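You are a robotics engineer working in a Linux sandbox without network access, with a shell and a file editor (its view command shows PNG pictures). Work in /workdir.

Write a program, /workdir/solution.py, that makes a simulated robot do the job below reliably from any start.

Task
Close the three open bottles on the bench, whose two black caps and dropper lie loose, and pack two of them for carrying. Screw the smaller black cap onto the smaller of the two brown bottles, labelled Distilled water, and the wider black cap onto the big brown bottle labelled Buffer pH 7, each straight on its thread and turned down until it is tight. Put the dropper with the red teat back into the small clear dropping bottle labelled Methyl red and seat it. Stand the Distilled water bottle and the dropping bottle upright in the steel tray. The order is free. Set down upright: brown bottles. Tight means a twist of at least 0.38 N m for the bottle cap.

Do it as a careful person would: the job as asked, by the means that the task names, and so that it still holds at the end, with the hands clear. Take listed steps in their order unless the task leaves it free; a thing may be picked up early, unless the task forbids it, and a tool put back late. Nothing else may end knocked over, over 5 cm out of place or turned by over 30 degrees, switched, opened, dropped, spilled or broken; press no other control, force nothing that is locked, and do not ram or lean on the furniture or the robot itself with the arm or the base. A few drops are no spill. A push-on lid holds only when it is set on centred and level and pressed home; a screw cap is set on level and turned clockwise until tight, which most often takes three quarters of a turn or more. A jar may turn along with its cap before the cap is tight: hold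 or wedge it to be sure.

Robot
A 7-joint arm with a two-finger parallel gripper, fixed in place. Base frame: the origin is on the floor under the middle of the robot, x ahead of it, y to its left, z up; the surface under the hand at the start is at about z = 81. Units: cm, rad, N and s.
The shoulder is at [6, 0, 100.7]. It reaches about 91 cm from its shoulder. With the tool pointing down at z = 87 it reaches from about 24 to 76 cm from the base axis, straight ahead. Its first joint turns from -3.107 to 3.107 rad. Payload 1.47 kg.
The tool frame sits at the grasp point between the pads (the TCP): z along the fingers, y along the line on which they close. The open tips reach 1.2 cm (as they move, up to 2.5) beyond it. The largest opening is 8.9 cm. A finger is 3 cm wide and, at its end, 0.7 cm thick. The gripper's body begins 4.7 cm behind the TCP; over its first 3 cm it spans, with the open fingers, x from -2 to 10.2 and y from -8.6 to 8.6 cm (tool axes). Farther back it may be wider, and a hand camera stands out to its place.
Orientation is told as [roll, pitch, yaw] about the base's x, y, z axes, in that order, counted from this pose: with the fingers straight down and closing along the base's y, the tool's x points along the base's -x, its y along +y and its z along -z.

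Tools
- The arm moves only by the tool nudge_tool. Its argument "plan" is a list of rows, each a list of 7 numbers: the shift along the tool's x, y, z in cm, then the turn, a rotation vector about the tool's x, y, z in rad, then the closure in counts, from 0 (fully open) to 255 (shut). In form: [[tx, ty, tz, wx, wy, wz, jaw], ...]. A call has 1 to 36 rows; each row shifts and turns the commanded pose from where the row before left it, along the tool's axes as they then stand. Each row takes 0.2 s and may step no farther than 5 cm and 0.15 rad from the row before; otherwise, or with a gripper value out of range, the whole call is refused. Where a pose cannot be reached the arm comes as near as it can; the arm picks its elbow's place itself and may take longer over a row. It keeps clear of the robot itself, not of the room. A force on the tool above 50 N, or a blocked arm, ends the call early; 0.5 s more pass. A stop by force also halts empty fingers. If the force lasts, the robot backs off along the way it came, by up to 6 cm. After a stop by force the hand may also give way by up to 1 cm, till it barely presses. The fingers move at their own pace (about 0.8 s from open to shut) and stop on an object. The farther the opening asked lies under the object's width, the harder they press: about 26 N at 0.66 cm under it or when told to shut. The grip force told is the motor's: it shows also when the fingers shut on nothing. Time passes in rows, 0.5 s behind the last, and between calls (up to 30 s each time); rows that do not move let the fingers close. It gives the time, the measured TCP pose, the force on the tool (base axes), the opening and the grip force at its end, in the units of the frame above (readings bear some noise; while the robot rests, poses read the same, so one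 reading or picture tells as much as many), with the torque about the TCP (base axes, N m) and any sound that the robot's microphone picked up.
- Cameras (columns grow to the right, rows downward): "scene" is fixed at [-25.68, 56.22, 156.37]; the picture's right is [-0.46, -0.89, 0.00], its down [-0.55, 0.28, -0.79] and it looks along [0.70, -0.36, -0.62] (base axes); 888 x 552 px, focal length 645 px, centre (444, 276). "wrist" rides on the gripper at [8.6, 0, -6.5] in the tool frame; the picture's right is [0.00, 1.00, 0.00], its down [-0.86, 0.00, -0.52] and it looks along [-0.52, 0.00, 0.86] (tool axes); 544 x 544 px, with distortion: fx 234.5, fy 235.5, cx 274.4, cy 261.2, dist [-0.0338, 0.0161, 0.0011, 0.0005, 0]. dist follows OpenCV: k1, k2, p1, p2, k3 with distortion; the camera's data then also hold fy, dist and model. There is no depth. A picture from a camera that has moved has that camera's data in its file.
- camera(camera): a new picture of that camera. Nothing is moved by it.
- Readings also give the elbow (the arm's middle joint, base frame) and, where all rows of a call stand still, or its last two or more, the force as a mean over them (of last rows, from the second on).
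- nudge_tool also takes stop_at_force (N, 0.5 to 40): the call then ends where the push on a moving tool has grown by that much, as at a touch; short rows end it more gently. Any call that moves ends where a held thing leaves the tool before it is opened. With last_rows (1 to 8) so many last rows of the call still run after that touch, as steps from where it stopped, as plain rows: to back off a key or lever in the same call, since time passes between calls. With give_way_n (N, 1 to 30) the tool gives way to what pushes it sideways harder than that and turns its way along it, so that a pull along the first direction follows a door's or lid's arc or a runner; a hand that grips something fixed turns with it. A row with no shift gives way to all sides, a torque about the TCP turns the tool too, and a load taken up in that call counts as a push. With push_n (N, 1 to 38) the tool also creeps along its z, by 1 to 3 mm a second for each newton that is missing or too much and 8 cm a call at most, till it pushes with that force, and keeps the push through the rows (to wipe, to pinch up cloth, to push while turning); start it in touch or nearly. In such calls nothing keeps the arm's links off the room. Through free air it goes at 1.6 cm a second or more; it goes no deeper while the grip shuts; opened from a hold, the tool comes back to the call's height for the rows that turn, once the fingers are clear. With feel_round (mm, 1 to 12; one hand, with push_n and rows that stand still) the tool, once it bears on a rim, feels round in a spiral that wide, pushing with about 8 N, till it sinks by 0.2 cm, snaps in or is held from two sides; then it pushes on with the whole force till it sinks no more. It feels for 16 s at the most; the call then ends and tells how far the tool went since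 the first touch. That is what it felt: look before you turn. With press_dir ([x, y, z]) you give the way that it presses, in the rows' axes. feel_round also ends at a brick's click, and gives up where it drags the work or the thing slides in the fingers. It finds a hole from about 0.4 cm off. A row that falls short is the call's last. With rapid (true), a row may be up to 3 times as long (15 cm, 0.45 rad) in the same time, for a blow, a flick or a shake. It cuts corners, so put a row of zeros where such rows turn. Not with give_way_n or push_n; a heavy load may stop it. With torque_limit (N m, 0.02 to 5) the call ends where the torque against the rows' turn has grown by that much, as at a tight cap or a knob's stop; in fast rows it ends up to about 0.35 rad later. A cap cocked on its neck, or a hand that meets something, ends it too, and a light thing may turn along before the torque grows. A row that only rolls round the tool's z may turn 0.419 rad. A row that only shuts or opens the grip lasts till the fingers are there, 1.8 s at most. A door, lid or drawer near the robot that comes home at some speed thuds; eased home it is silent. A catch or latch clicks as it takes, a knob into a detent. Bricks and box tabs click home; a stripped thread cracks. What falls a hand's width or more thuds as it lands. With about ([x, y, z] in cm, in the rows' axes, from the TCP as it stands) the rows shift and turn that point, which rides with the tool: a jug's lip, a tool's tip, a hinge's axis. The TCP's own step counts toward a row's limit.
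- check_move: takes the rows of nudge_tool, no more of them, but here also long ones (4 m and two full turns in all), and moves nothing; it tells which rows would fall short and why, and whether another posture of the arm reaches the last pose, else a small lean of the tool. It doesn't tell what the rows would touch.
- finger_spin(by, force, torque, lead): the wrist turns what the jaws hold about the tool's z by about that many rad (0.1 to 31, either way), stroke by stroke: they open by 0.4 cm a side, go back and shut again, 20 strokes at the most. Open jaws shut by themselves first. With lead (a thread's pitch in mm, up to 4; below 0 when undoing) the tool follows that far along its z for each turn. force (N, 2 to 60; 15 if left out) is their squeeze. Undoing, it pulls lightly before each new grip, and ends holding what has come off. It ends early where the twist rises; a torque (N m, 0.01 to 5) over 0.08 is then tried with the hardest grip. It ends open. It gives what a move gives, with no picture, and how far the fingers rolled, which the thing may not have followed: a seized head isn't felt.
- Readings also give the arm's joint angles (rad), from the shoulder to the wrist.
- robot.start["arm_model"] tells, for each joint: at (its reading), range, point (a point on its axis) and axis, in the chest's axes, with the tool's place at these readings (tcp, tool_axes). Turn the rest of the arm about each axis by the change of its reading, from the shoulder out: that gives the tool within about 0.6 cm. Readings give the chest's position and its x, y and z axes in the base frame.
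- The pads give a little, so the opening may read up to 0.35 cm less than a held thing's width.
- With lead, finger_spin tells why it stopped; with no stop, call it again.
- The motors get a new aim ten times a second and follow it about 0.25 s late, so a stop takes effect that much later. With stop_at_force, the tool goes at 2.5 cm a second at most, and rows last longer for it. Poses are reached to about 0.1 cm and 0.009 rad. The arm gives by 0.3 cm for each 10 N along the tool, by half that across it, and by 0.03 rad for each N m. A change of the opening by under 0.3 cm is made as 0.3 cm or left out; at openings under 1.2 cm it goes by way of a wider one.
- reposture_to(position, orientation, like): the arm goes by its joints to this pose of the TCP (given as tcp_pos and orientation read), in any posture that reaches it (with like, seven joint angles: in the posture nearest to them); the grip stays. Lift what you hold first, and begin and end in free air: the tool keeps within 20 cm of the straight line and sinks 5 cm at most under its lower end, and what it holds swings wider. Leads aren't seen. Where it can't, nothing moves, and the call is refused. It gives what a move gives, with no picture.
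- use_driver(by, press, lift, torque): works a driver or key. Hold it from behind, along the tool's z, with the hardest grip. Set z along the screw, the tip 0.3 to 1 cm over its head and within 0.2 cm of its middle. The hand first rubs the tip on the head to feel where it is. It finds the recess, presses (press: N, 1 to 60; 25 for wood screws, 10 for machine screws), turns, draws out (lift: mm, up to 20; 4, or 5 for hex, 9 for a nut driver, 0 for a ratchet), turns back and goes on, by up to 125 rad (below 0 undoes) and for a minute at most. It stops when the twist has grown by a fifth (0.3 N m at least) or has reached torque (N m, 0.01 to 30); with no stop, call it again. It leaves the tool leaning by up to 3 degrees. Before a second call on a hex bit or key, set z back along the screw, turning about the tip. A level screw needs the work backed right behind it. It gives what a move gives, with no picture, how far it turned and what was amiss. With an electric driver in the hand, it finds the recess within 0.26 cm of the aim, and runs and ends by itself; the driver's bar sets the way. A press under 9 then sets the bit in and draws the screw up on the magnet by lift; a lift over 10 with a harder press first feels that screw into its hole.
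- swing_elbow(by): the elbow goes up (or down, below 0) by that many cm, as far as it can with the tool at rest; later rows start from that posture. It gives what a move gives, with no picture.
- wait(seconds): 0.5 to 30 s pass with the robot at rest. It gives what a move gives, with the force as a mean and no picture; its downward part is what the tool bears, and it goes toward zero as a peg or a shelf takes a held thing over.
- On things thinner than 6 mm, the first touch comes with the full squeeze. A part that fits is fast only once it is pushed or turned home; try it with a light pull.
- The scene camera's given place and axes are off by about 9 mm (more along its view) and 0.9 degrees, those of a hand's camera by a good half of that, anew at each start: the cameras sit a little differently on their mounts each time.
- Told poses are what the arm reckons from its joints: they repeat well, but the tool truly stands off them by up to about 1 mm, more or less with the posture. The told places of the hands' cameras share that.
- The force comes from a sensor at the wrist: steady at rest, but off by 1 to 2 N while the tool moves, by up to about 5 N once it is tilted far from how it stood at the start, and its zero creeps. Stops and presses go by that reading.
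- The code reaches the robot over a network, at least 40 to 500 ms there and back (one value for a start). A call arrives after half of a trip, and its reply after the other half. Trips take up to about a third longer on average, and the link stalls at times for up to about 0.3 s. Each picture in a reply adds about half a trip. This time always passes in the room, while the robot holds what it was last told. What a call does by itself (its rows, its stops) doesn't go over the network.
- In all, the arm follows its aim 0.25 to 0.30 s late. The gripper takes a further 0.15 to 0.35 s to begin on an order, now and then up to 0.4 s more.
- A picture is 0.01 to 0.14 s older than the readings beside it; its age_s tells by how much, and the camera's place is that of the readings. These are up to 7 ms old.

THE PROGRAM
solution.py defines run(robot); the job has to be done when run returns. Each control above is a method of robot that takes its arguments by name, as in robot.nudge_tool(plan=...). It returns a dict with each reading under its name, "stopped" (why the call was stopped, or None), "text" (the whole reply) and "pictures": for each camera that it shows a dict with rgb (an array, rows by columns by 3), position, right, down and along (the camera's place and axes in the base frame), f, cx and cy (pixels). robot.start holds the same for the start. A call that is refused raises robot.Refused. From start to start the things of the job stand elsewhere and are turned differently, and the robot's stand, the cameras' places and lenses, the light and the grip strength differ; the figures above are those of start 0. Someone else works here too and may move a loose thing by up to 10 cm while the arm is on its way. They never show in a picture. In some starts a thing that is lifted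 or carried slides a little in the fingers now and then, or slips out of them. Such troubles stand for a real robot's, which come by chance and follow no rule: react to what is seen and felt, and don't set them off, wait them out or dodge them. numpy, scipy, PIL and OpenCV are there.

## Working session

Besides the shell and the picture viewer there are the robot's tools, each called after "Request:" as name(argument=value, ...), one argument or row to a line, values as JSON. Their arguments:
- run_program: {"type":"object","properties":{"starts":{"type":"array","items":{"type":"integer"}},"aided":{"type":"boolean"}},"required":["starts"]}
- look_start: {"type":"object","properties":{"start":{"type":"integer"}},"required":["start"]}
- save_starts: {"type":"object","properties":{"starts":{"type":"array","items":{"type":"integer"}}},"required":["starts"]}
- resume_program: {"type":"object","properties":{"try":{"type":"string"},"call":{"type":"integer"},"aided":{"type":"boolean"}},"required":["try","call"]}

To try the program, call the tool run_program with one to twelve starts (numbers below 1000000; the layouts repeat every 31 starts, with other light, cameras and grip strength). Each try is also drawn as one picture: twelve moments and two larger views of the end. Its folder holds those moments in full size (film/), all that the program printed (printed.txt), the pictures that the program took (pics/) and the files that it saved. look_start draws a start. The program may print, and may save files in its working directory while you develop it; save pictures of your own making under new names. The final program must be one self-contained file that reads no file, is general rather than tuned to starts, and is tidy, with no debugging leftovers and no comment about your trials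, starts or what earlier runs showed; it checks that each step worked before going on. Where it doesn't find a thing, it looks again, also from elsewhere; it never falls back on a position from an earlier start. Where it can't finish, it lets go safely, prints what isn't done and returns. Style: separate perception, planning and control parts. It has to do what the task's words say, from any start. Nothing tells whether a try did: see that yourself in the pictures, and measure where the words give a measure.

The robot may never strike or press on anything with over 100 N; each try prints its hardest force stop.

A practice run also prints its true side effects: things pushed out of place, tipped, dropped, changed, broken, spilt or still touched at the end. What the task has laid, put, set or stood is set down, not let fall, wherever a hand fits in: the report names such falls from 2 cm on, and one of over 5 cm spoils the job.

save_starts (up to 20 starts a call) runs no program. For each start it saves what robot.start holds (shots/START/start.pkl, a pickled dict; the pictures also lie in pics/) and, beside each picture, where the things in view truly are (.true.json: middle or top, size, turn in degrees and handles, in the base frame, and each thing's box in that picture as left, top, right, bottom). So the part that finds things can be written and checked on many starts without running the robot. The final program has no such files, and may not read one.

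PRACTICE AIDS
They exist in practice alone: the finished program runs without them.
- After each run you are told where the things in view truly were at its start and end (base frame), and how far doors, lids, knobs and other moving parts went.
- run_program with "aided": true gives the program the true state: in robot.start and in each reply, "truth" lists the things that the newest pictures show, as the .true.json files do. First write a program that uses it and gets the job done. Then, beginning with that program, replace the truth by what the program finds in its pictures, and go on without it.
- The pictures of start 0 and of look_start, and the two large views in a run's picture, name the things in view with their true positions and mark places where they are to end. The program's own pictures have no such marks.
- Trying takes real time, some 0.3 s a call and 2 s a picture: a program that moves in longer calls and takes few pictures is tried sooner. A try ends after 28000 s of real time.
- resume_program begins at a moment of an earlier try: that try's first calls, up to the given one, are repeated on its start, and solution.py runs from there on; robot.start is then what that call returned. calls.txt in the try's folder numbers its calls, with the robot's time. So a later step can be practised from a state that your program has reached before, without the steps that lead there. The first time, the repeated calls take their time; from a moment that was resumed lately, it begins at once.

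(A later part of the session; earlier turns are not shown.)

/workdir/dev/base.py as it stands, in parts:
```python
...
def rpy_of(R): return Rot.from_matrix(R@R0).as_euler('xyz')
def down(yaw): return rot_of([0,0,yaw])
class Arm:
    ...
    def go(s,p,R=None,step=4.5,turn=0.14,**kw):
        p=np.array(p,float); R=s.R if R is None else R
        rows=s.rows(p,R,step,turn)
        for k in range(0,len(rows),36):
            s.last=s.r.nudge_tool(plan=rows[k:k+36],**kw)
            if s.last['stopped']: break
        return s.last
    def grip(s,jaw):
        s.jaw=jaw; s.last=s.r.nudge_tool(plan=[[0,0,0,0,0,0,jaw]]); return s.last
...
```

View /workdir/view/a.png

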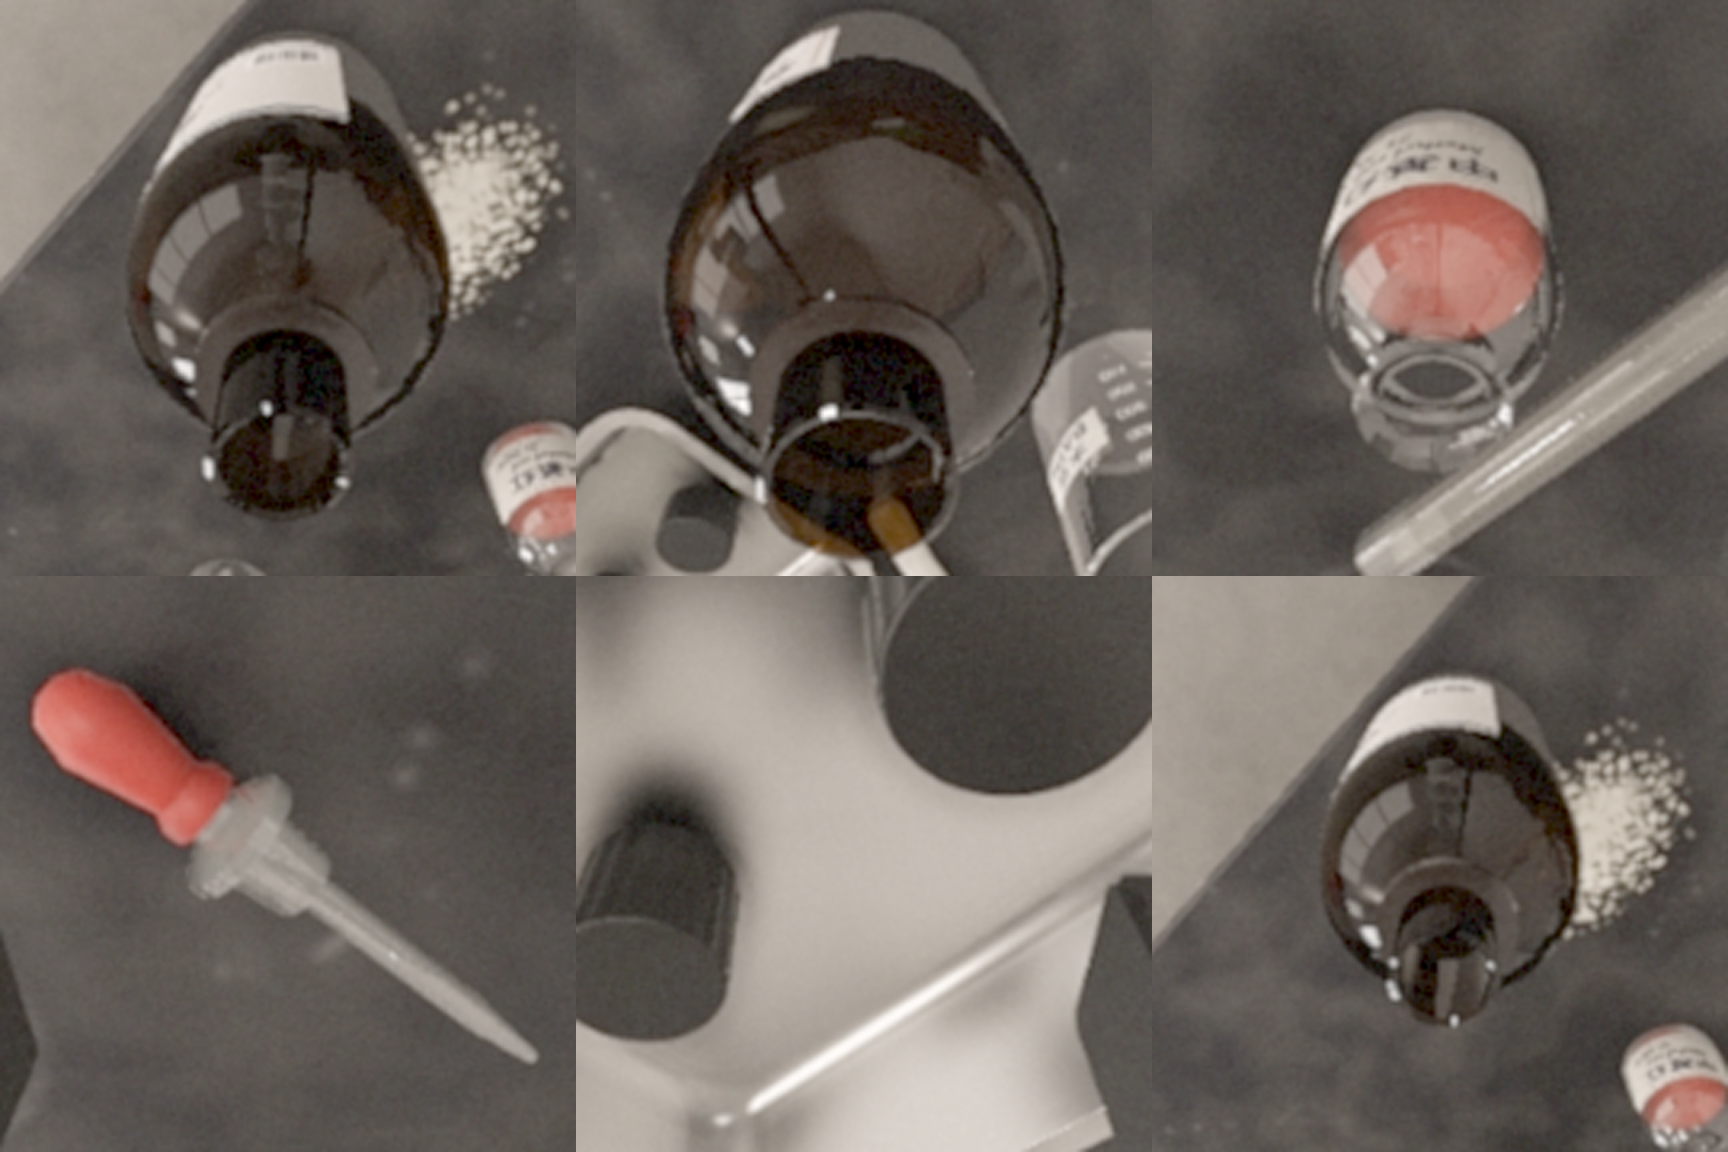

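```bash
cd /workdir; cat >> dev/base.py <<'E'
def show(l,tag=''):
    keep=('t','tcp_pos','orientation','wrist_force','moment','width','finger_force')
    extra=[x for x in l['text'].split('\n') if not any(x.startswith(k) for k in keep+('joint','elbow','chest'))]
    print(tag,*[l.get(k) for k in keep],'|',l['stopped'],extra,flush=True)
def tru(robot,names=('bottle','dropper'),cam='scene'):
    r=robot.camera(camera=cam)
    for t in r['truth']:
        if any(n in t['name'] for n in names): print('   T',t['name'],t.get('centre'),t['size'],t['yaw'],t.get('tilt'),t.get('foot_top_z'))
    return r
E
cat dev/base.py > solution.py; cat >> solution.py <<'E'
def run(robot):
    a=Arm(robot)
    a.go([40,26,110],down(np.pi/4+np.pi))  if False else None
    a.go([40,26,110],down(0.8))
    a.go([40,26,86],down(0.8))
    for j in (0,50,100,130,160,190,220,240,255):
        a.grip(j)
        a.go([40,26,84.2])
        a.go([40,26,81.5],step=0.2,stop_at_force=3); show(a.last,j)
        a.go([40,26,85]); 
    a.grip(90)
    a.go([40,30,95]); a.go([53,41.7,92]); a.go([53,41.7,84.2]); a.go([53,41.7,84.2]); show(a.last,'at cap')
    a.grip(255); show(a.last,'grip')
    a.go([53,41.7,90]); show(a.last,'lift'); tru(robot,cam='wrist')
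    a.go([48,30,107]); a.go([49.4,4.8,107]); a.go([49.4,4.8,104]);a.go([49.4,4.8,104]); show(a.last,'above'); tru(robot,cam='wrist')
    a.go([49.4,4.8,99.5],step=0.2,stop_at_force=4); show(a.last,'touch'); tru(robot,cam='wrist')
    print(a.last['text'])
E
```

```text
(no output)
```

Request:
run_program(
  starts=[0],
  aided=true,
)

```text
start 0: the program ran to its end; ended at 64 s after 53 calls; force stops 0; side effects: distilled water/cap is still touched; picture: runs/004_start0/film.png
truly, at the start (base frame, cm): reagent bottle middle [49.4, 4.8, 90.6], turned -28.0 degrees; reagent bottle middle [25.7, 57.9, 92.3], turned -21.0 degrees; dropping bottle middle [65.5, 16.4, 85.2], turned -77.0 degrees; steel tray top [50.2, 44.6, 81.3], turned -45.0 degrees; dropper middle [30.8, 30.8, 82.1], turned -45.0 degrees; bottle cap middle [53.0, 41.7, 82.7], turned -45.0 degrees
truly, at the end (base frame, cm): reagent bottle middle [49.2, 4.5, 90.7], turned -28.0 degrees; reagent bottle middle [25.7, 57.9, 92.3], turned -21.0 degrees; dropping bottle middle [65.5, 16.4, 85.2], turned -77.0 degrees; steel tray top [50.2, 44.6, 81.3], turned -45.0 degrees; bottle cap middle [49.4, 4.7, 101.0], turned -46.0 degrees; weighing beaker middle [74.2, 0.7, 84.0], turned -75.0 degrees; comparison tube middle [70.0, 22.3, 82.1], turned -135.0 degrees; dropper middle [30.8, 30.8, 82.1], turned -45.0 degrees
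truly, parts that move: end cupboard right drawer slides from 0 (shut) to 360 (open) mm: 0 at the start, 0 to 0 on the way, 0 at the end; end socket cover turns from 0 (shut) to 140 (open) degrees: -0 at the start, -0 to -0 on the way, -0 at the end
0.004, 0.792] [0.1, 0.1, 0.2] [-0.02, 0.01, 0.0] 3.43 25.9 | None ['out of reach, approached as far as the arm can: row 1 (row 1: joint 1 at its end (1 is at the shoulder); short by 3.5 cm and 0.0 rad)']
   T reagent bottle [49.4, 4.8, 90.6] [8.0, 8.0, 19.2] -28.0 0 [81.0, 100.2]
   T reagent bottle [25.7, 57.9, 92.3] [10.0, 10.0, 22.7] -21.0 0 [81.0, 103.7]
   T dropping bottle [65.5, 16.4, 85.2] [5.1, 5.1, 8.4] -77.0 0 [81.0, 89.4]
   T bottle cap [53.3, 41.5, 83.5] [3.4, 3.4, 2.7] -45.0 0 [82.1, 84.8]
   T bottle cap [46.6, 48.1, 82.7] [4.3, 4.3, 2.7] -45.0 0 [81.4, 84.1]
   T dropper [30.8, 30.8, 82.1] [2.2, 2.2, 11.1] -45.0 90 [81.0, 83.2]
above 62.2 [49.39, 4.82, 103.97] [-0.003, -0.012, 0.794] [2.0, 1.6, 11.2] [0.06, -0.01, 0.02] 3.43 25.7 | None []
   T reagent bottle [49.2, 4.6, 90.7] [8.0, 8.0, 19.2] -28.0 2 [80.9, 100.5]
   T reagent bottle [25.7, 57.9, 92.3] [10.0, 10.0, 22.7] -21.0 0 [81.0, 103.7]
   T dropping bottle [65.5, 16.4, 85.2] [5.1, 5.1, 8.4] -77.0 0 [81.0, 89.4]
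   T bottle cap [49.4, 4.8, 101.0] [3.4, 3.4, 2.7] -46.0 22 [99.1, 102.9]
   T dropper [30.8, 30.8, 82.1] [2.2, 2.2, 11.1] -45.0 90 [81.0, 83.2]
touch 63.6 [49.43, 4.79, 103.96] [-0.005, -0.018, 0.794] [1.2, 0.8, 1.9] [0.1, -0.07, 0.01] 3.43 26.8 | stopped in row 3: the force on the tool changed by as much as was asked; the commanded pose now lies on the row's line, as far along as the tool got ["stopped in row 3: the force on the tool changed by as much as was asked; the commanded pose now lies on the row's line, as far along as the tool got"]
   T reagent bottle [49.2, 4.5, 90.7] [8.0, 8.0, 19.2] -28.0 2 [80.9, 100.5]
   T reagent bottle [25.7, 57.9, 92.3] [10.0, 10.0, 22.7] -21.0 0 [81.0, 103.7]
   T dropping bottle [65.5, 16.4, 85.2] [5.1, 5.1, 8.4] -77.0 0 [81.0, 89.4]
   T bottle cap [49.4, 4.7, 101.0] [3.4, 3.4, 2.7] -46.0 24 [99.1, 103.0]
   T dropper [30.8, 30.8, 82.1] [2.2, 2.2, 11.1] -45.0 90 [81.0, 83.2]
t: 63.6
tcp_pos: [49.43, 4.79, 103.96]
orientation: [-0.005, -0.018, 0.794]
wrist_force: [1.2, 0.8, 1.9]
moment: [0.1, -0.07, 0.01]
width: 3.43
finger_force: 26.8
joint angles: [2.08, -1.358, -0.967, 1.888, -1.145, 2.033, -2.939]
elbow: [23.39, -22.31, 109.79]
joints allow a turn about the tool's z of: [6.283, -0.175]
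chest position: [-0.0, -0.0, 100.7]
chest axes: [[1.0, 0.0, 0.0], [0.0, 1.0, 0.0], [0.0, 0.0, 1.0]]
stopped in row 3: the force on the tool changed by as much as was asked; the commanded pose now lies on the row's line, as far along as the tool got
```

```bash
cd /workdir; d=$(ls -d runs/* | tail -1); head -12 $d/printed.txt; tail -3 $d/calls.txt
```

```text
0 8.8 [40.04, 25.91, 82.24] [-0.002, 0.0, 0.806] [-0.3, -0.6, 0.8] [0.06, -0.02, 0.02] 8.89 0.0 | stopped in row 13: the force on the tool changed by as much as was asked; the commanded pose now lies on the row's line, as far along as the tool got ["stopped in row 13: the force on the tool changed by as much as was asked; the commanded pose now lies on the row's line, as far along as the tool got"]
50 14.4 [39.97, 26.01, 82.81] [-0.002, 0.0, 0.806] [0.0, -0.1, 0.5] [-0.01, 0.0, 0.01] 7.21 0.0 | stopped in row 10: the force on the tool changed by as much as was asked; the commanded pose now lies on the row's line, as far along as the tool got ["stopped in row 10: the force on the tool changed by as much as was asked; the commanded pose now lies on the row's line, as far along as the tool got"]
100 19.3 [40.02, 26.07, 83.2] [-0.002, 0.0, 0.806] [0.0, -0.1, 0.9] [0.0, 0.02, 0.0] 5.39 0.1 | stopped in row 7: the force on the tool changed by as much as was asked; the commanded pose now lies on the row's line, as far along as the tool got ["stopped in row 7: the force on the tool changed by as much as was asked; the commanded pose now lies on the row's line, as far along as the tool got"]
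130 24.0 [39.95, 26.11, 83.37] [-0.004, 0.0, 0.806] [0.0, 0.1, 1.1] [-0.01, 0.05, 0.0] 4.41 0.4 | stopped in row 6: the force on the tool changed by as much as was asked; the commanded pose now lies on the row's line, as far along as the tool got ["stopped in row 6: the force on the tool changed by as much as was asked; the commanded pose now lies on the row's line, as far along as the tool got"]
160 28.6 [40.0, 26.02, 83.45] [-0.004, 0.0, 0.806] [0.0, -0.4, 0.7] [0.03, 0.01, 0.01] 3.29 0.0 | stopped in row 6: the force on the tool changed by as much as was asked; the commanded pose now lies on the row's line, as far along as the tool got ["stopped in row 6: the force on the tool changed by as much as was asked; the commanded pose now lies on the row's line, as far along as the tool got"]
190 33.2 [40.0, 25.98, 83.5] [-0.003, 0.0, 0.803] [0.1, -0.5, 1.1] [0.03, 0.04, 0.0] 2.27 0.0 | stopped in row 6: the force on the tool changed by as much as was asked; the commanded pose now lies on the row's line, as far along as the tool got ["stopped in row 6: the force on the tool changed by as much as was asked; the commanded pose now lies on the row's line, as far along as the tool got"]
220 37.7 [40.02, 25.97, 83.5] [-0.003, 0.0, 0.803] [-0.3, -0.5, 0.9] [0.03, -0.03, 0.0] 1.19 0.0 | stopped in row 5: the force on the tool changed by as much as was asked; the commanded pose now lies on the row's line, as far along as the tool got ["stopped in row 5: the force on the tool changed by as much as was asked; the commanded pose now lies on the row's line, as far along as the tool got"]
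240 42.2 [39.95, 25.94, 83.48] [-0.003, 0.0, 0.803] [0.2, -0.6, 1.1] [0.03, 0.05, 0.0] 0.59 0.2 | stopped in row 6: the force on the tool changed by as much as was asked; the commanded pose now lies on the row's line, as far along as the tool got ["stopped in row 6: the force on the tool changed by as much as was asked; the commanded pose now lies on the row's line, as far along as the tool got"]
255 46.9 [39.97, 25.96, 83.41] [-0.006, -0.002, 0.804] [-0.3, -0.3, 1.6] [-0.01, -0.01, 0.0] 0.0 21.3 | stopped in row 6: the force on the tool changed by as much as was asked; the commanded pose now lies on the row's line, as far along as the tool got ["stopped in row 6: the force on the tool changed by as much as was asked; the commanded pose now lies on the row's line, as far along as the tool got"]
at cap 54.0 [52.99, 41.36, 85.86] [-0.003, -0.004, 0.792] [-0.1, -0.3, 0.2] [0.04, -0.02, 0.0] 5.71 0.1 | None ['out of reach, approached as far as the arm can: row 1 (row 1: joint 1 at its end (1 is at the shoulder); short by 1.7 cm and 0.0 rad)']
grip 56.0 [52.99, 41.34, 85.84] [-0.003, -0.004, 0.792] [0.0, -0.3, 0.5] [0.03, 0.0, 0.01] 3.43 26.0 | None ['mean force: [-0.02, -0.28, 0.41]']
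lift 56.9 [53.06, 41.29, 86.55] [-0.003, -0.004, 0.792] [0.1, 0.1, 0.2] [-0.02, 0.01, 0.0] 3.43 25.9 | None ['out of reach, approached as far as the arm can: row 1 (row 1: joint 1 at its end (1 is at the shoulder); short by 3.5 cm and 0.0 rad)']
51 62.3 s camera
52 63.6 s nudge_tool
53 63.6 s camera
```

```bash
cd /workdir; cat > dev/kin.py <<'E'
def _skew(a): return np.array([[0,-a[2],a[1]],[a[2],0,-a[0]],[-a[1],a[0],0]])
class Kin:
    def __init__(s,start):
        m=start['arm_model']; c=np.array(start['chest position'])
        s.q0=np.array(m['at']); s.lim=np.array(m['range']); s.pt=np.array(m['point'])+c
        s.ax=np.array(m['axis']); s.ax/=np.linalg.norm(s.ax,axis=1)[:,None]
        s.tcp=np.array(m['tcp'])+c; u,_,v=np.linalg.svd(np.array(m['tool_axes']).T); s.Rt=u@v
        s.K=[_skew(a) for a in s.ax]; s.K2=[k@k for k in s.K]
    def fk(s,q):
        R=np.eye(3); t=np.zeros(3); P=np.empty((7,3)); A=np.empty((7,3))
        for i,d in enumerate(np.asarray(q)-s.q0):
            P[i]=R@s.pt[i]+t; A[i]=R@s.ax[i]
            R=R@(np.eye(3)+np.sin(d)*s.K[i]+(1-np.cos(d))*s.K2[i]); t=P[i]-R@s.pt[i]
        return R@s.tcp+t,R@s.Rt,P,A
    def ik(s,p,R,q,n=60):
        q=np.array(q,float)
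        for _ in range(n):
            pp,RR,P,A=s.fk(q)
            e=np.r_[p-pp,25*Rot.from_matrix(R@RR.T).as_rotvec()]
            if np.linalg.norm(e)<0.02: return q
            J=np.vstack([np.cross(A,pp-P).T,25*A.T])
            dq=J.T@np.linalg.solve(J@J.T+2*np.eye(6),e)
            q=np.clip(q+dq*min(1,0.4/np.abs(dq).max()),s.lim[:,0],s.lim[:,1])
        return None
def aim(az,tilt,spin=0):
    """tool leaning by tilt toward azimuth az, camera on the az side for spin 0"""
    return Rot.from_euler('z',az).as_matrix()@Rot.from_euler('y',-tilt).as_matrix()@np.diag([1.,-1,-1])@Rot.from_euler('z',spin).as_matrix()
E
cat > dev/t1.py <<'E'
exec(open('dev/base.py').read()); exec(open('dev/kin.py').read())
import json
st=pickle.load(open('shots/0/start.pkl','rb')); k=Kin(st)
np.set_printoptions(precision=2,suppress=True,linewidth=150)
p,R,P,A=k.fk([0.667, 0.632, 0.166, 1.445, -0.108, 1.07, -2.295]); print(p,rpy_of(R))
p,R,P,A=k.fk([0,0,0,0,0,0,0]); print(p,R,P,A,sep='\n')
for tilt in (0,0.2,0.4,0.6,0.8,1.0,1.57):
  out=[]
  for z in (83.5,88,92,101,104,106,108,112,120):
    rs=[r for r in np.arange(15,95,1.) if k.ik(np.array([6+r,0,z]),aim(0,tilt),[0,0.3,0,1.4,0,1.1-tilt,0]) is not None]
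    out.append((z,rs[0],rs[-1]))
  print(tilt,[tuple(map(float,o)) for o in out])
s2=2**-.5
for s in range(31):
    T={}
    for c in ('scene','wrist'):
        for t in json.load(open(f'shots/{s}/pics/000_{c}.true.json'))['things']:
            T[t['name']+str(t['size'][0])]=np.array(t.get('centre',t.get('top')))[:2]
    tr=T['steel tray17.0']; uv=lambda p:np.array([p[1]-p[0],p[0]+p[1]])*s2
    f=lambda n:'%6.1f %6.1f r%3.0f'%(*uv(T[n]-tr),np.linalg.norm(T[n]-[6,0]))
    print('%2d tray u,v %5.1f %5.1f r%3.0f | small %s | big %s | drop %s'%(s,*uv(tr),np.linalg.norm(tr-[6,0]),f('reagent bottle8.0'),f('reagent bottle10.0'),f('dropping bottle5.1')))
E
python3 dev/t1.py
```

```text
[50.17 44.73 87.07] [ 0.   -0.    0.01]
[ -4.09  -0.01 188.92]
[[-1.  0. -0.]
 [-0. -1.  0.]
 [-0.  0.  1.]]
[[  6.     0.   100.7 ]
 [  6.     0.   100.7 ]
 [  6.    -0.   130.  ]
 [ 11.25   0.   130.  ]
 [  3.5    0.   164.25]
 [  3.5    0.   164.25]
 [ -4.09   0.   173.94]]
[[ 0.  0.  1.]
 [-0.  1.  0.]
 [ 0.  0.  1.]
 [-0.  1. -0.]
 [-0. -0.  1.]
 [-0.  1. -0.]
 [-0.  0.  1.]]
0 [(83.5, 19.0, 72.0), (88.0, 15.0, 71.0), (92.0, 15.0, 70.0), (101.0, 15.0, 67.0), (104.0, 15.0, 66.0), (106.0, 15.0, 65.0), (108.0, 15.0, 64.0), (112.0, 15.0, 61.0), (120.0, 15.0, 55.0)]
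0.2 [(83.5, 25.0, 77.0), (88.0, 22.0, 76.0), (92.0, 15.0, 75.0), (101.0, 15.0, 73.0), (104.0, 15.0, 71.0), (106.0, 15.0, 70.0), (108.0, 15.0, 69.0), (112.0, 15.0, 67.0), (120.0, 15.0, 61.0)]
0.4 [(83.5, 30.0, 81.0), (88.0, 28.0, 81.0), (92.0, 25.0, 80.0), (101.0, 15.0, 78.0), (104.0, 15.0, 77.0), (106.0, 15.0, 76.0), (108.0, 15.0, 75.0), (112.0, 15.0, 73.0), (120.0, 15.0, 68.0)]
0.6 [(83.5, 34.0, 85.0), (88.0, 34.0, 85.0), (92.0, 32.0, 84.0), (101.0, 17.0, 83.0), (104.0, 15.0, 82.0), (106.0, 15.0, 81.0), (108.0, 15.0, 80.0), (112.0, 15.0, 79.0), (120.0, 15.0, 74.0)]
0.8 [(83.5, 36.0, 87.0), (88.0, 37.0, 87.0), (92.0, 37.0, 87.0), (101.0, 29.0, 86.0), (104.0, 21.0, 86.0), (106.0, 19.0, 85.0), (108.0, 17.0, 85.0), (112.0, 15.0, 83.0), (120.0, 15.0, 79.0)]
1.0 [(83.5, 34.0, 88.0), (88.0, 37.0, 89.0), (92.0, 39.0, 89.0), (101.0, 37.0, 89.0), (104.0, 34.0, 88.0), (106.0, 31.0, 88.0), (108.0, 24.0, 88.0), (112.0, 20.0, 87.0), (120.0, 15.0, 84.0)]
1.57 [(83.5, 19.0, 84.0), (88.0, 20.0, 86.0), (92.0, 15.0, 87.0), (101.0, 41.0, 89.0), (104.0, 38.0, 89.0), (106.0, 38.0, 89.0), (108.0, 39.0, 89.0), (112.0, 38.0, 89.0), (120.0, 32.0, 88.0)]
 0 tray u,v  -4.0  67.0 r 63 | small  -27.6  -28.7 r 44 | big   26.7   -7.9 r 61 | drop  -30.8   -9.1 r 62
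 1 tray u,v   6.0  72.1 r 69 | small  -31.6  -28.2 r 45 | big   24.8  -14.8 r 64 | drop   -3.6  -22.7 r 46
 2 tray u,v   6.1  72.0 r 69 | small   -4.2  -17.3 r 51 | big   32.0   -6.1 r 75 | drop  -24.7  -12.7 r 57
 3 tray u,v  -4.0  72.0 r 68 | small  -21.1  -29.6 r 43 | big   18.5  -18.4 r 53 | drop  -22.2    6.4 r 77
 4 tray u,v   6.0  72.1 r 69 | small  -20.7  -28.5 r 41 | big   32.1  -11.6 r 70 | drop  -15.9    8.3 r 76
 5 tray u,v   1.1  67.0 r 63 | small   -9.6  -27.7 r 35 | big   33.4  -15.0 r 61 | drop  -30.3  -29.9 r 41
 6 tray u,v  -4.0  67.0 r 63 | small  -11.5  -26.1 r 38 | big   25.6  -25.0 r 46 | drop  -40.8  -21.8 r 58
 7 tray u,v   1.1  67.0 r 63 | small  -31.3  -22.9 r 48 | big   22.0  -17.6 r 53 | drop   -8.8  -31.1 r 32
 8 tray u,v   6.1  72.0 r 69 | small  -23.3  -29.8 r 40 | big   21.8  -27.7 r 51 | drop   -9.3  -30.0 r 38
 9 tray u,v  -4.0  62.0 r 58 | small  -33.2   -9.8 r 58 | big   23.5  -21.6 r 43 | drop   -2.8  -15.8 r 42
10 tray u,v   1.1  62.0 r 58 | small  -23.8  -25.7 r 37 | big   20.6   -7.9 r 56 | drop  -34.4  -10.3 r 56
11 tray u,v   6.0  67.0 r 64 | small  -20.1  -28.6 r 36 | big   22.4   -5.4 r 66 | drop   -8.7  -23.5 r 39
12 tray u,v   6.0  67.0 r 64 | small   -8.3  -24.9 r 38 | big   20.4  -28.4 r 46 | drop  -25.7  -11.6 r 53
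13 tray u,v   6.0  62.0 r 59 | small  -10.3  -28.5 r 29 | big   27.0  -13.7 r 58 | drop  -25.8    6.4 r 66
14 tray u,v   6.0  62.0 r 59 | small   -5.6  -26.9 r 31 | big   33.0   -6.6 r 67 | drop  -24.5    8.5 r 68
15 tray u,v   1.1  67.0 r 63 | small  -23.4  -21.8 r 45 | big   25.6  -24.5 r 49 | drop  -40.7  -28.3 r 49
16 tray u,v   1.0  67.0 r 63 | small  -27.9  -23.5 r 45 | big   26.7   -8.8 r 63 | drop  -30.3  -12.2 r 56
17 tray u,v   1.1  67.0 r 63 | small  -18.4  -27.6 r 37 | big   25.6  -18.4 r 54 | drop  -22.6  -15.3 r 50
18 tray u,v   1.1  62.0 r 58 | small  -26.7  -28.5 r 36 | big   22.6  -28.4 r 41 | drop  -16.1  -27.8 r 32
19 tray u,v   6.0  67.0 r 64 | small  -21.8   -9.6 r 54 | big   31.6  -20.4 r 60 | drop  -14.3  -31.1 r 32
20 tray u,v   1.1  67.0 r 63 | small   -4.7  -21.5 r 41 | big   22.8  -16.3 r 54 | drop  -27.6  -13.4 r 54
21 tray u,v  -4.0  67.0 r 63 | small   13.3  -14.8 r 50 | big   35.6  -17.5 r 58 | drop  -16.1  -25.2 r 41
22 tray u,v   1.1  62.0 r 58 | small  -17.9  -23.4 r 37 | big   26.3  -28.7 r 43 | drop  -18.0  -14.4 r 45
23 tray u,v   1.0  72.0 r 68 | small  -10.3  -15.6 r 52 | big   22.6   -4.2 r 69 | drop  -19.0    8.2 r 77
24 tray u,v   6.0  72.1 r 69 | small  -24.8  -20.9 r 49 | big   28.2  -16.8 r 64 | drop  -15.8  -28.6 r 40
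25 tray u,v   1.0  72.0 r 68 | small   -7.4  -18.3 r 49 | big   26.7  -22.6 r 55 | drop  -17.9  -14.1 r 55
26 tray u,v   6.0  62.0 r 59 | small   -9.1  -16.1 r 42 | big   25.7  -11.8 r 58 | drop  -33.9  -24.6 r 41
27 tray u,v   1.1  67.0 r 63 | small  -16.6  -23.5 r 41 | big   17.5  -19.3 r 49 | drop  -26.9    7.7 r 74
28 tray u,v  -4.0  62.0 r 58 | small  -23.0  -26.7 r 39 | big   33.9  -28.4 r 45 | drop  -35.9  -18.8 r 53
29 tray u,v   6.0  62.0 r 59 | small   -4.2  -20.7 r 38 | big   24.9  -28.0 r 46 | drop  -39.5  -16.5 r 51
30 tray u,v   1.1  67.0 r 63 | small  -27.4  -21.8 r 46 | big   36.7  -18.9 r 61 | drop    0.1  -12.4 r 51
```

```bash
cd /workdir; cat >> dev/base.py <<'E'
def show(l,tag=''):
    keep=('t','tcp_pos','orientation','wrist_force','moment','width','finger_force')
    extra=[x[:200] for x in l['text'].split('\n') if not any(x.startswith(k) for k in keep[1:]+('t:','joint','elbow','chest'))]
    print(tag,*[l.get(k) for k in keep],'q7',l['joint angles'][6],'|',extra,flush=True)
def tru(robot,names=('bottle','dropper'),cam='wrist',near=None):
    r=robot.camera(camera=cam)
    for t in r['truth']:
        if any(n in t['name'] for n in names) and (near is None or np.linalg.norm(np.array(t.get('centre',t.get('top')))[:2]-near[:2])<8): print('   T',t['name'],t.get('centre'),t['size'][0],t['yaw'],t.get('tilt'),t.get('foot_top_z'))
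    return r
E
cat dev/base.py dev/kin.py > solution.py; cat >> solution.py <<'E'
def run(robot):
    a=Arm(robot)
    a.go([40,26,112],aim(0.7,0,-1.6)); show(a.last)
    R=aim(0.7,0,-1.6)
    a.grip(90)
    a.go([53,41.7,95],R); a.go([53,41.7,88],R);show(a.last)
    for k in range(2):
        a.last=robot.nudge_tool(plan=[[0,0,0,0,0,0,90]]); show(a.last,'zero')
    for k in range(3):
        a.go([53,41.7,88],R); show(a.last,'again')
    a.go([53,41.7,84.2],R,step=1); show(a.last,'at cap')
    a.grip(255); show(a.last,'grip')
    a.go([53,41.7,92],R); show(a.last,'lift'); tru(robot,near=a.p)
    R=aim(0.1,0,-2.7)
    a.go([48,30,107]); a.go([49.4,4.8,107],R); a.go([49.4,4.8,104],R,step=1);a.go([49.4,4.8,104],R); show(a.last,'above'); tru(robot,near=a.p)
    a.go([49.4,4.8,99.5],R,step=0.1,stop_at_force=4); show(a.last,'touch'); tru(robot,near=a.p)
    for k in range(5):
        a.last=robot.nudge_tool(plan=[[0,0,0,0,0,0.1,255]]*10,push_n=12,torque_limit=0.5); show(a.last,'turn'); tru(robot,near=a.p)
        if a.last['stopped']: break
E
```

```text
(no output)
```

Request:
run_program(
  starts=[0],
  aided=true,
)

```text
start 0: the program ran to its end; ended at 38 s after 30 calls; force stops 0; side effects: distilled water/cap is still touched; picture: runs/005_start0/film.png
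truly, at the start (base frame, cm): reagent bottle middle [49.4, 4.8, 90.6], turned -28.0 degrees; reagent bottle middle [25.7, 57.9, 92.3], turned -21.0 degrees; dropping bottle middle [65.5, 16.4, 85.2], turned -77.0 degrees; steel tray top [50.2, 44.6, 81.3], turned -45.0 degrees; dropper middle [30.8, 30.8, 82.1], turned -45.0 degrees; bottle cap middle [53.0, 41.7, 82.7], turned -45.0 degrees
truly, at the end (base frame, cm): reagent bottle middle [49.4, 4.8, 90.6], turned -28.0 degrees; reagent bottle middle [25.7, 57.9, 92.3], turned -21.0 degrees; dropping bottle middle [65.5, 16.4, 85.2], turned -77.0 degrees; steel tray top [50.2, 44.6, 81.3], turned -45.0 degrees; bottle cap middle [49.4, 4.8, 99.2], turned 57.0 degrees; weighing beaker middle [74.2, 0.7, 84.0], turned -75.0 degrees; comparison tube middle [70.0, 22.3, 82.1], turned -135.0 degrees; dropper middle [30.8, 30.8, 82.1], turned -45.0 degrees; steel tray middle [50.2, 44.6, 83.1], turned -45.0 degrees
truly, parts that move: end socket cover turns from 0 (shut) to 140 (open) degrees: -0 at the start, -0 to -0 on the way, -0 at the end; end cupboard right drawer slides from 0 (shut) to 360 (open) mm: 0 at the start, 0 to 0 on the way, 0 at the end
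9.7 [53.03, 41.74, 87.99] [-0.002, 0.0, -0.843] [0.0, -0.2, -0.1] [0.03, 0.0, 0.0] 5.81 0.1 q7 -1.548 | []
again 10.6 [52.95, 41.65, 88.03] [0.007, 0.004, -0.841] [0.0, 0.0, 0.0] [0.0, 0.01, 0.0] 5.81 0.1 q7 -1.552 | []
at cap 12.0 [53.01, 41.64, 84.21] [0.0, -0.007, -0.842] [0.4, -0.3, 0.2] [0.03, 0.06, 0.0] 5.81 0.1 q7 -1.555 | []
grip 13.9 [53.0, 41.67, 84.22] [0.0, -0.007, -0.842] [0.2, -0.2, 0.3] [0.03, 0.03, 0.0] 3.43 25.8 q7 -1.555 | ['mean force: [0.2, -0.15, 0.29]']
lift 15.1 [53.02, 41.71, 92.03] [0.001, 0.003, -0.841] [0.5, 0.1, 0.5] [-0.01, 0.06, -0.01] 3.43 25.9 q7 -1.56 | []
   T bottle cap [53.0, 41.7, 90.6] 3.4 -45.0 1 [89.2, 92.0]
above 21.0 [49.43, 4.84, 104.01] [-0.005, 0.002, -0.339] [-0.3, 0.1, -0.3] [0.0, -0.06, 0.0] 3.43 26.2 q7 -2.663 | []
   T reagent bottle [49.4, 4.8, 90.6] 8.0 -28.0 0 [81.0, 100.2]
   T bottle cap [49.3, 4.9, 102.5] 3.4 -16.0 1 [101.2, 103.9]
touch 24.4 [49.41, 4.85, 103.02] [-0.005, 0.002, -0.339] [-0.1, 0.1, 0.9] [0.0, 0.02, 0.01] 3.43 26.2 q7 -2.663 | ["stopped in row 14: the force on the tool changed by as much as was asked; the commanded pose now lies on the row's line, as far along as the tool got"]
   T reagent bottle [49.4, 4.8, 90.6] 8.0 -28.0 0 [81.0, 100.2]
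   T bottle cap [49.4, 4.9, 101.6] 3.4 -16.0 1 [100.2, 102.9]
turn 27.2 [49.5, 4.75, 100.87] [0.0, -0.005, -1.337] [-1.9, -1.6, 13.2] [-0.05, 0.25, 0.04] 3.43 25.8 q7 -1.676 | []
   T reagent bottle [49.4, 4.8, 90.6] 8.0 -28.0 0 [81.0, 100.2]
   T bottle cap [49.4, 4.8, 99.4] 3.4 -73.0 0 [98.1, 100.8]
turn 29.9 [49.48, 4.76, 100.8] [0.004, -0.002, -2.344] [-1.7, -1.6, 12.1] [-0.04, 0.21, 0.03] 3.43 25.4 q7 -0.677 | []
   T reagent bottle [49.4, 4.8, 90.6] 8.0 -28.0 0 [81.0, 100.2]
   T bottle cap [49.4, 4.8, 99.4] 3.4 -131.0 0 [98.0, 100.7]
turn 32.6 [49.49, 4.74, 100.74] [0.0, 0.004, 2.943] [-2.0, -1.6, 11.7] [-0.09, 0.07, 0.03] 3.43 25.9 q7 0.312 | []
   T reagent bottle [49.4, 4.8, 90.6] 8.0 -28.0 0 [81.0, 100.2]
   T bottle cap [49.4, 4.8, 99.3] 3.4 171.0 0 [97.9, 100.6]
turn 35.3 [49.49, 4.75, 100.66] [-0.002, 0.004, 1.941] [-2.2, -1.7, 11.7] [-0.08, 0.11, 0.04] 3.43 26.1 q7 1.307 | []
   T reagent bottle [49.4, 4.8, 90.6] 8.0 -28.0 0 [81.0, 100.2]
   T bottle cap [49.4, 4.8, 99.2] 3.4 114.0 0 [97.9, 100.6]
turn 38.0 [49.48, 4.76, 100.61] [-0.005, 0.002, 0.951] [-1.5, -2.2, 11.3] [0.04, 0.24, 0.15] 3.43 26.0 q7 2.293 | []
   T reagent bottle [49.4, 4.8, 90.6] 8.0 -28.0 0 [81.0, 100.2]
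   T bottle cap [49.4, 4.8, 99.2] 3.4 57.0 0 [97.8, 100.5]
```

```bash
cd /workdir; d=$(ls -d runs/* | tail -1); head -14 $d/printed.txt; tail -3 $d/calls.txt
```

```text
 1.8 [39.99, 26.03, 112.03] [0.004, 0.0, -0.843] [-0.2, -0.1, 0.2] [0.01, -0.03, 0.01] 8.89 0.0 q7 -1.648 | []
 6.5 [52.95, 41.65, 87.97] [-0.002, 0.0, -0.843] [0.4, -0.3, 0.4] [0.04, 0.06, 0.0] 5.81 0.1 q7 -1.548 | []
zero 7.3 [52.95, 41.66, 87.97] [-0.002, 0.0, -0.843] [0.1, -0.4, -0.1] [0.06, 0.03, 0.0] 5.81 0.0 q7 -1.548 | ['mean force: [0.17, -0.32, -0.14]']
zero 8.1 [52.95, 41.66, 87.97] [-0.002, 0.0, -0.843] [0.3, -0.5, -0.2] [0.07, 0.05, 0.0] 5.81 0.1 q7 -1.548 | ['mean force: [0.2, -0.3, -0.15]']
again 8.9 [53.01, 41.75, 87.97] [-0.002, 0.0, -0.841] [0.0, -0.2, 0.1] [0.03, 0.0, 0.0] 5.81 0.0 q7 -1.548 | []
again 9.7 [53.03, 41.74, 87.99] [-0.002, 0.0, -0.843] [0.0, -0.2, -0.1] [0.03, 0.0, 0.0] 5.81 0.1 q7 -1.548 | []
again 10.6 [52.95, 41.65, 88.03] [0.007, 0.004, -0.841] [0.0, 0.0, 0.0] [0.0, 0.01, 0.0] 5.81 0.1 q7 -1.552 | []
at cap 12.0 [53.01, 41.64, 84.21] [0.0, -0.007, -0.842] [0.4, -0.3, 0.2] [0.03, 0.06, 0.0] 5.81 0.1 q7 -1.555 | []
grip 13.9 [53.0, 41.67, 84.22] [0.0, -0.007, -0.842] [0.2, -0.2, 0.3] [0.03, 0.03, 0.0] 3.43 25.8 q7 -1.555 | ['mean force: [0.2, -0.15, 0.29]']
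lift 15.1 [53.02, 41.71, 92.03] [0.001, 0.003, -0.841] [0.5, 0.1, 0.5] [-0.01, 0.06, -0.01] 3.43 25.9 q7 -1.56 | []
   T bottle cap [53.0, 41.7, 90.6] 3.4 -45.0 1 [89.2, 92.0]
above 21.0 [49.43, 4.84, 104.01] [-0.005, 0.002, -0.339] [-0.3, 0.1, -0.3] [0.0, -0.06, 0.0] 3.43 26.2 q7 -2.663 | []
   T reagent bottle [49.4, 4.8, 90.6] 8.0 -28.0 0 [81.0, 100.2]
   T bottle cap [49.3, 4.9, 102.5] 3.4 -16.0 1 [101.2, 103.9]
28 35.4 s camera
29 38.0 s nudge_tool
30 38.1 s camera
```

```bash
cd /workdir; cat dev/base.py dev/kin.py > solution.py; cat >> solution.py <<'E'
def run(robot):
    a=Arm(robot); a.jaw=255
    for k in range(4):
        a.last=robot.nudge_tool(plan=[[0,0,0,0,0,0.03,255]]*5,push_n=12,torque_limit=0.6); show(a.last,'turn'); tru(robot,near=a.p)
        if a.last['stopped']: break
    a.grip(120); show(a.last,'open')
    a.go(a.p,a.R@Rot.from_euler('z',-2.5).as_matrix(),turn=0.4); show(a.last,'back')
    a.grip(255); show(a.last,'grip')
    for pn in (20,20,20,30,30,30):
        a.last=robot.nudge_tool(plan=[[0,0,0,0,0,0.03,255]]*6,push_n=pn,torque_limit=0.7); show(a.last,'turn %d'%pn); tru(robot,near=a.p)
        if a.last['stopped']: break
E
```

```text
(no output)
```

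Request:
resume_program(
  try="005_start0",
  call=30,
  aided=true,
)

```text
start 0: the program ran to its end; ended at 62 s after 23 calls; force stops 0; side effects: distilled water is still touched; distilled water/cap is still touched; picture: runs/006_start0/film.png
truly, at the start (base frame, cm): reagent bottle middle [49.4, 4.8, 90.6], turned -28.0 degrees; reagent bottle middle [25.7, 57.9, 92.3], turned -21.0 degrees; dropping bottle middle [65.5, 16.4, 85.2], turned -77.0 degrees; steel tray top [50.2, 44.6, 81.3], turned -45.0 degrees; dropper middle [30.8, 30.8, 82.1], turned -45.0 degrees; bottle cap middle [53.0, 41.7, 82.7], turned -45.0 degrees
truly, at the end (base frame, cm): reagent bottle middle [49.8, 4.6, 90.6], turned -92.0 degrees; reagent bottle middle [25.7, 57.9, 92.3], turned -21.0 degrees; dropping bottle middle [65.5, 16.4, 85.2], turned -77.0 degrees; steel tray top [50.2, 44.6, 81.3], turned -45.0 degrees; bottle cap middle [49.8, 4.6, 99.1], turned -27.0 degrees; weighing beaker middle [74.2, 0.7, 84.0], turned -75.0 degrees; comparison tube middle [70.0, 22.3, 82.1], turned -135.0 degrees; dropper middle [30.8, 30.8, 82.1], turned -45.0 degrees; steel tray middle [50.2, 44.6, 83.1], turned -45.0 degrees
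truly, parts that move: end socket cover turns from 0 (shut) to 140 (open) degrees: -0 at the start, -0 to -0 on the way, -0 at the end; end cupboard right drawer slides from 0 (shut) to 360 (open) mm: 0 at the start, 0 to 0 on the way, 0 at the end
.4, 13.6] [-0.03, 0.09, 0.14] 3.43 26.5 q7 2.594 | []
   T reagent bottle [49.5, 5.0, 90.6] 8.0 -34.0 0 [81.0, 100.2]
   T bottle cap [49.5, 5.0, 99.2] 3.4 40.0 0 [97.8, 100.5]
turn 43.2 [49.49, 4.91, 100.6] [-0.002, -0.007, 0.499] [0.2, 0.4, 11.0] [0.13, 0.04, 0.21] 3.43 25.7 q7 2.74 | []
   T reagent bottle [49.5, 4.9, 90.6] 8.0 -41.0 0 [81.0, 100.2]
   T bottle cap [49.5, 4.9, 99.2] 3.4 32.0 0 [97.8, 100.5]
turn 44.9 [49.5, 4.91, 100.6] [0.0, -0.009, 0.351] [-1.0, -0.3, 12.1] [0.12, 0.03, 0.27] 3.43 26.3 q7 2.887 | []
   T reagent bottle [49.5, 5.0, 90.6] 8.0 -48.0 0 [81.0, 100.2]
   T bottle cap [49.5, 5.0, 99.2] 3.4 24.0 0 [97.8, 100.5]
open 46.7 [49.5, 4.92, 100.59] [0.0, -0.008, 0.347] [0.2, -0.4, 0.3] [0.05, 0.02, 0.0] 4.72 0.1 q7 2.89 | ['mean force: [0.17, -0.5, 0.51]']
back 48.7 [49.43, 4.82, 99.81] [0.003, 0.002, 2.845] [-0.1, -0.3, 0.4] [0.04, -0.01, 0.0] 4.72 0.1 q7 0.41 | []
grip 50.1 [49.42, 4.84, 99.89] [0.002, 0.002, 2.847] [0.4, 1.3, 0.3] [0.02, -0.01, 0.0] 3.39 25.8 q7 0.408 | ['mean force: [0.27, 0.59, 0.36]']
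turn 20 52.3 [49.63, 4.89, 99.86] [-0.004, 0.012, 2.674] [-2.6, 0.6, 21.1] [0.07, 0.21, 0.29] 3.39 25.8 q7 0.581 | []
   T reagent bottle [49.7, 4.9, 90.6] 8.0 -53.0 0 [81.0, 100.2]
   T bottle cap [49.7, 4.9, 99.1] 3.4 14.0 0 [97.8, 100.5]
turn 20 54.3 [49.79, 4.83, 99.84] [-0.007, 0.018, 2.496] [1.1, -1.0, 19.7] [-0.06, 0.01, 0.38] 3.39 25.6 q7 0.759 | []
   T reagent bottle [49.8, 4.8, 90.6] 8.0 -61.0 0 [81.0, 100.2]
   T bottle cap [49.8, 4.8, 99.1] 3.4 5.0 0 [97.8, 100.5]
turn 20 56.2 [49.76, 4.78, 99.82] [-0.01, 0.021, 2.318] [-0.2, -2.1, 19.9] [-0.07, 0.02, 0.41] 3.39 25.8 q7 0.939 | []
   T reagent bottle [49.8, 4.7, 90.6] 8.0 -70.0 0 [81.0, 100.2]
   T bottle cap [49.8, 4.7, 99.1] 3.4 -4.0 0 [97.8, 100.5]
turn 30 58.1 [49.85, 4.79, 99.43] [-0.006, 0.021, 2.14] [-2.4, -2.1, 29.8] [-0.39, 0.42, 0.49] 3.39 25.5 q7 1.122 | []
   T reagent bottle [49.9, 4.7, 90.6] 8.0 -73.0 0 [81.0, 100.2]
   T bottle cap [49.9, 4.7, 99.1] 3.4 -7.0 0 [97.8, 100.5]
turn 30 60.0 [49.89, 4.66, 99.42] [-0.007, 0.016, 1.958] [-1.5, -3.4, 29.8] [-0.26, 0.46, 0.52] 3.39 25.6 q7 1.297 | []
   T reagent bottle [49.9, 4.6, 90.6] 8.0 -83.0 0 [81.0, 100.2]
   T bottle cap [49.9, 4.6, 99.1] 3.4 -17.0 0 [97.8, 100.5]
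turn 30 62.1 [49.82, 4.66, 99.42] [-0.009, 0.012, 1.782] [-0.9, -3.0, 29.7] [-0.21, 0.62, 0.53] 3.39 25.8 q7 1.47 | []
   T reagent bottle [49.8, 4.6, 90.6] 8.0 -92.0 0 [81.0, 100.2]
   T bottle cap [49.8, 4.6, 99.1] 3.4 -27.0 0 [97.8, 100.5]
```

```bash
cd /workdir; d=$(ls -d runs/* | tail -1); head -10 $d/printed.txt; tail -3 $d/calls.txt
```

```text
turn 39.8 [49.47, 4.84, 100.59] [0.0, -0.002, 0.803] [-0.4, -0.8, 11.4] [-0.02, 0.15, 0.23] 3.43 26.1 q7 2.436 | []
   T reagent bottle [49.5, 4.9, 90.6] 8.0 -29.0 0 [81.0, 100.2]
   T bottle cap [49.5, 4.9, 99.2] 3.4 49.0 0 [97.8, 100.5]
turn 41.5 [49.51, 4.92, 100.6] [0.0, -0.007, 0.646] [-2.7, 0.4, 13.6] [-0.03, 0.09, 0.14] 3.43 26.5 q7 2.594 | []
   T reagent bottle [49.5, 5.0, 90.6] 8.0 -34.0 0 [81.0, 100.2]
   T bottle cap [49.5, 5.0, 99.2] 3.4 40.0 0 [97.8, 100.5]
turn 43.2 [49.49, 4.91, 100.6] [-0.002, -0.007, 0.499] [0.2, 0.4, 11.0] [0.13, 0.04, 0.21] 3.43 25.7 q7 2.74 | []
   T reagent bottle [49.5, 4.9, 90.6] 8.0 -41.0 0 [81.0, 100.2]
   T bottle cap [49.5, 4.9, 99.2] 3.4 32.0 0 [97.8, 100.5]
turn 44.9 [49.5, 4.91, 100.6] [0.0, -0.009, 0.351] [-1.0, -0.3, 12.1] [0.12, 0.03, 0.27] 3.43 26.3 q7 2.887 | []
51 60.1 s camera
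52 62.1 s nudge_tool
53 62.2 s camera
```

```bash
cd /workdir; cat dev/base.py dev/kin.py > solution.py; cat >> solution.py <<'E'
def run(robot):
    a=Arm(robot); a.jaw=255
    R=aim(0.1,0,-1.5)
    def rel():
        r=robot.camera(camera='wrist'); T=[t for t in r['truth'] if 'centre' in t and np.hypot(t['centre'][0]-49.4,t['centre'][1]-4.8)<3]
        print('     ',[(t['centre'],t['yaw']) for t in T],'rel',(T[1]['yaw']-T[0]['yaw'])%360); return np.array(T[1]['centre'])
    c=rel()
    for pn,tl in ((22,0.40),(26,0.45),(29,0.5),(33,0.55),(38,0.65)):
        a.grip(120); a.go(a.p+[0,0,0.3]); 
        a.go([c[0],c[1],100.7],R,turn=0.14);a.go([c[0],c[1],100.7],R)
        a.grip(255); show(a.last,'grip')
        a.last=robot.nudge_tool(plan=[[0,0,0,0,0,0,255]]*5,push_n=pn); show(a.last,'push')
        a.last=robot.nudge_tool(plan=[[0,0,0,0,0,0.03,255]]*25,push_n=pn,torque_limit=tl); show(a.last,'turn %d'%pn); c=rel()
E
```

```text
(no output)
```

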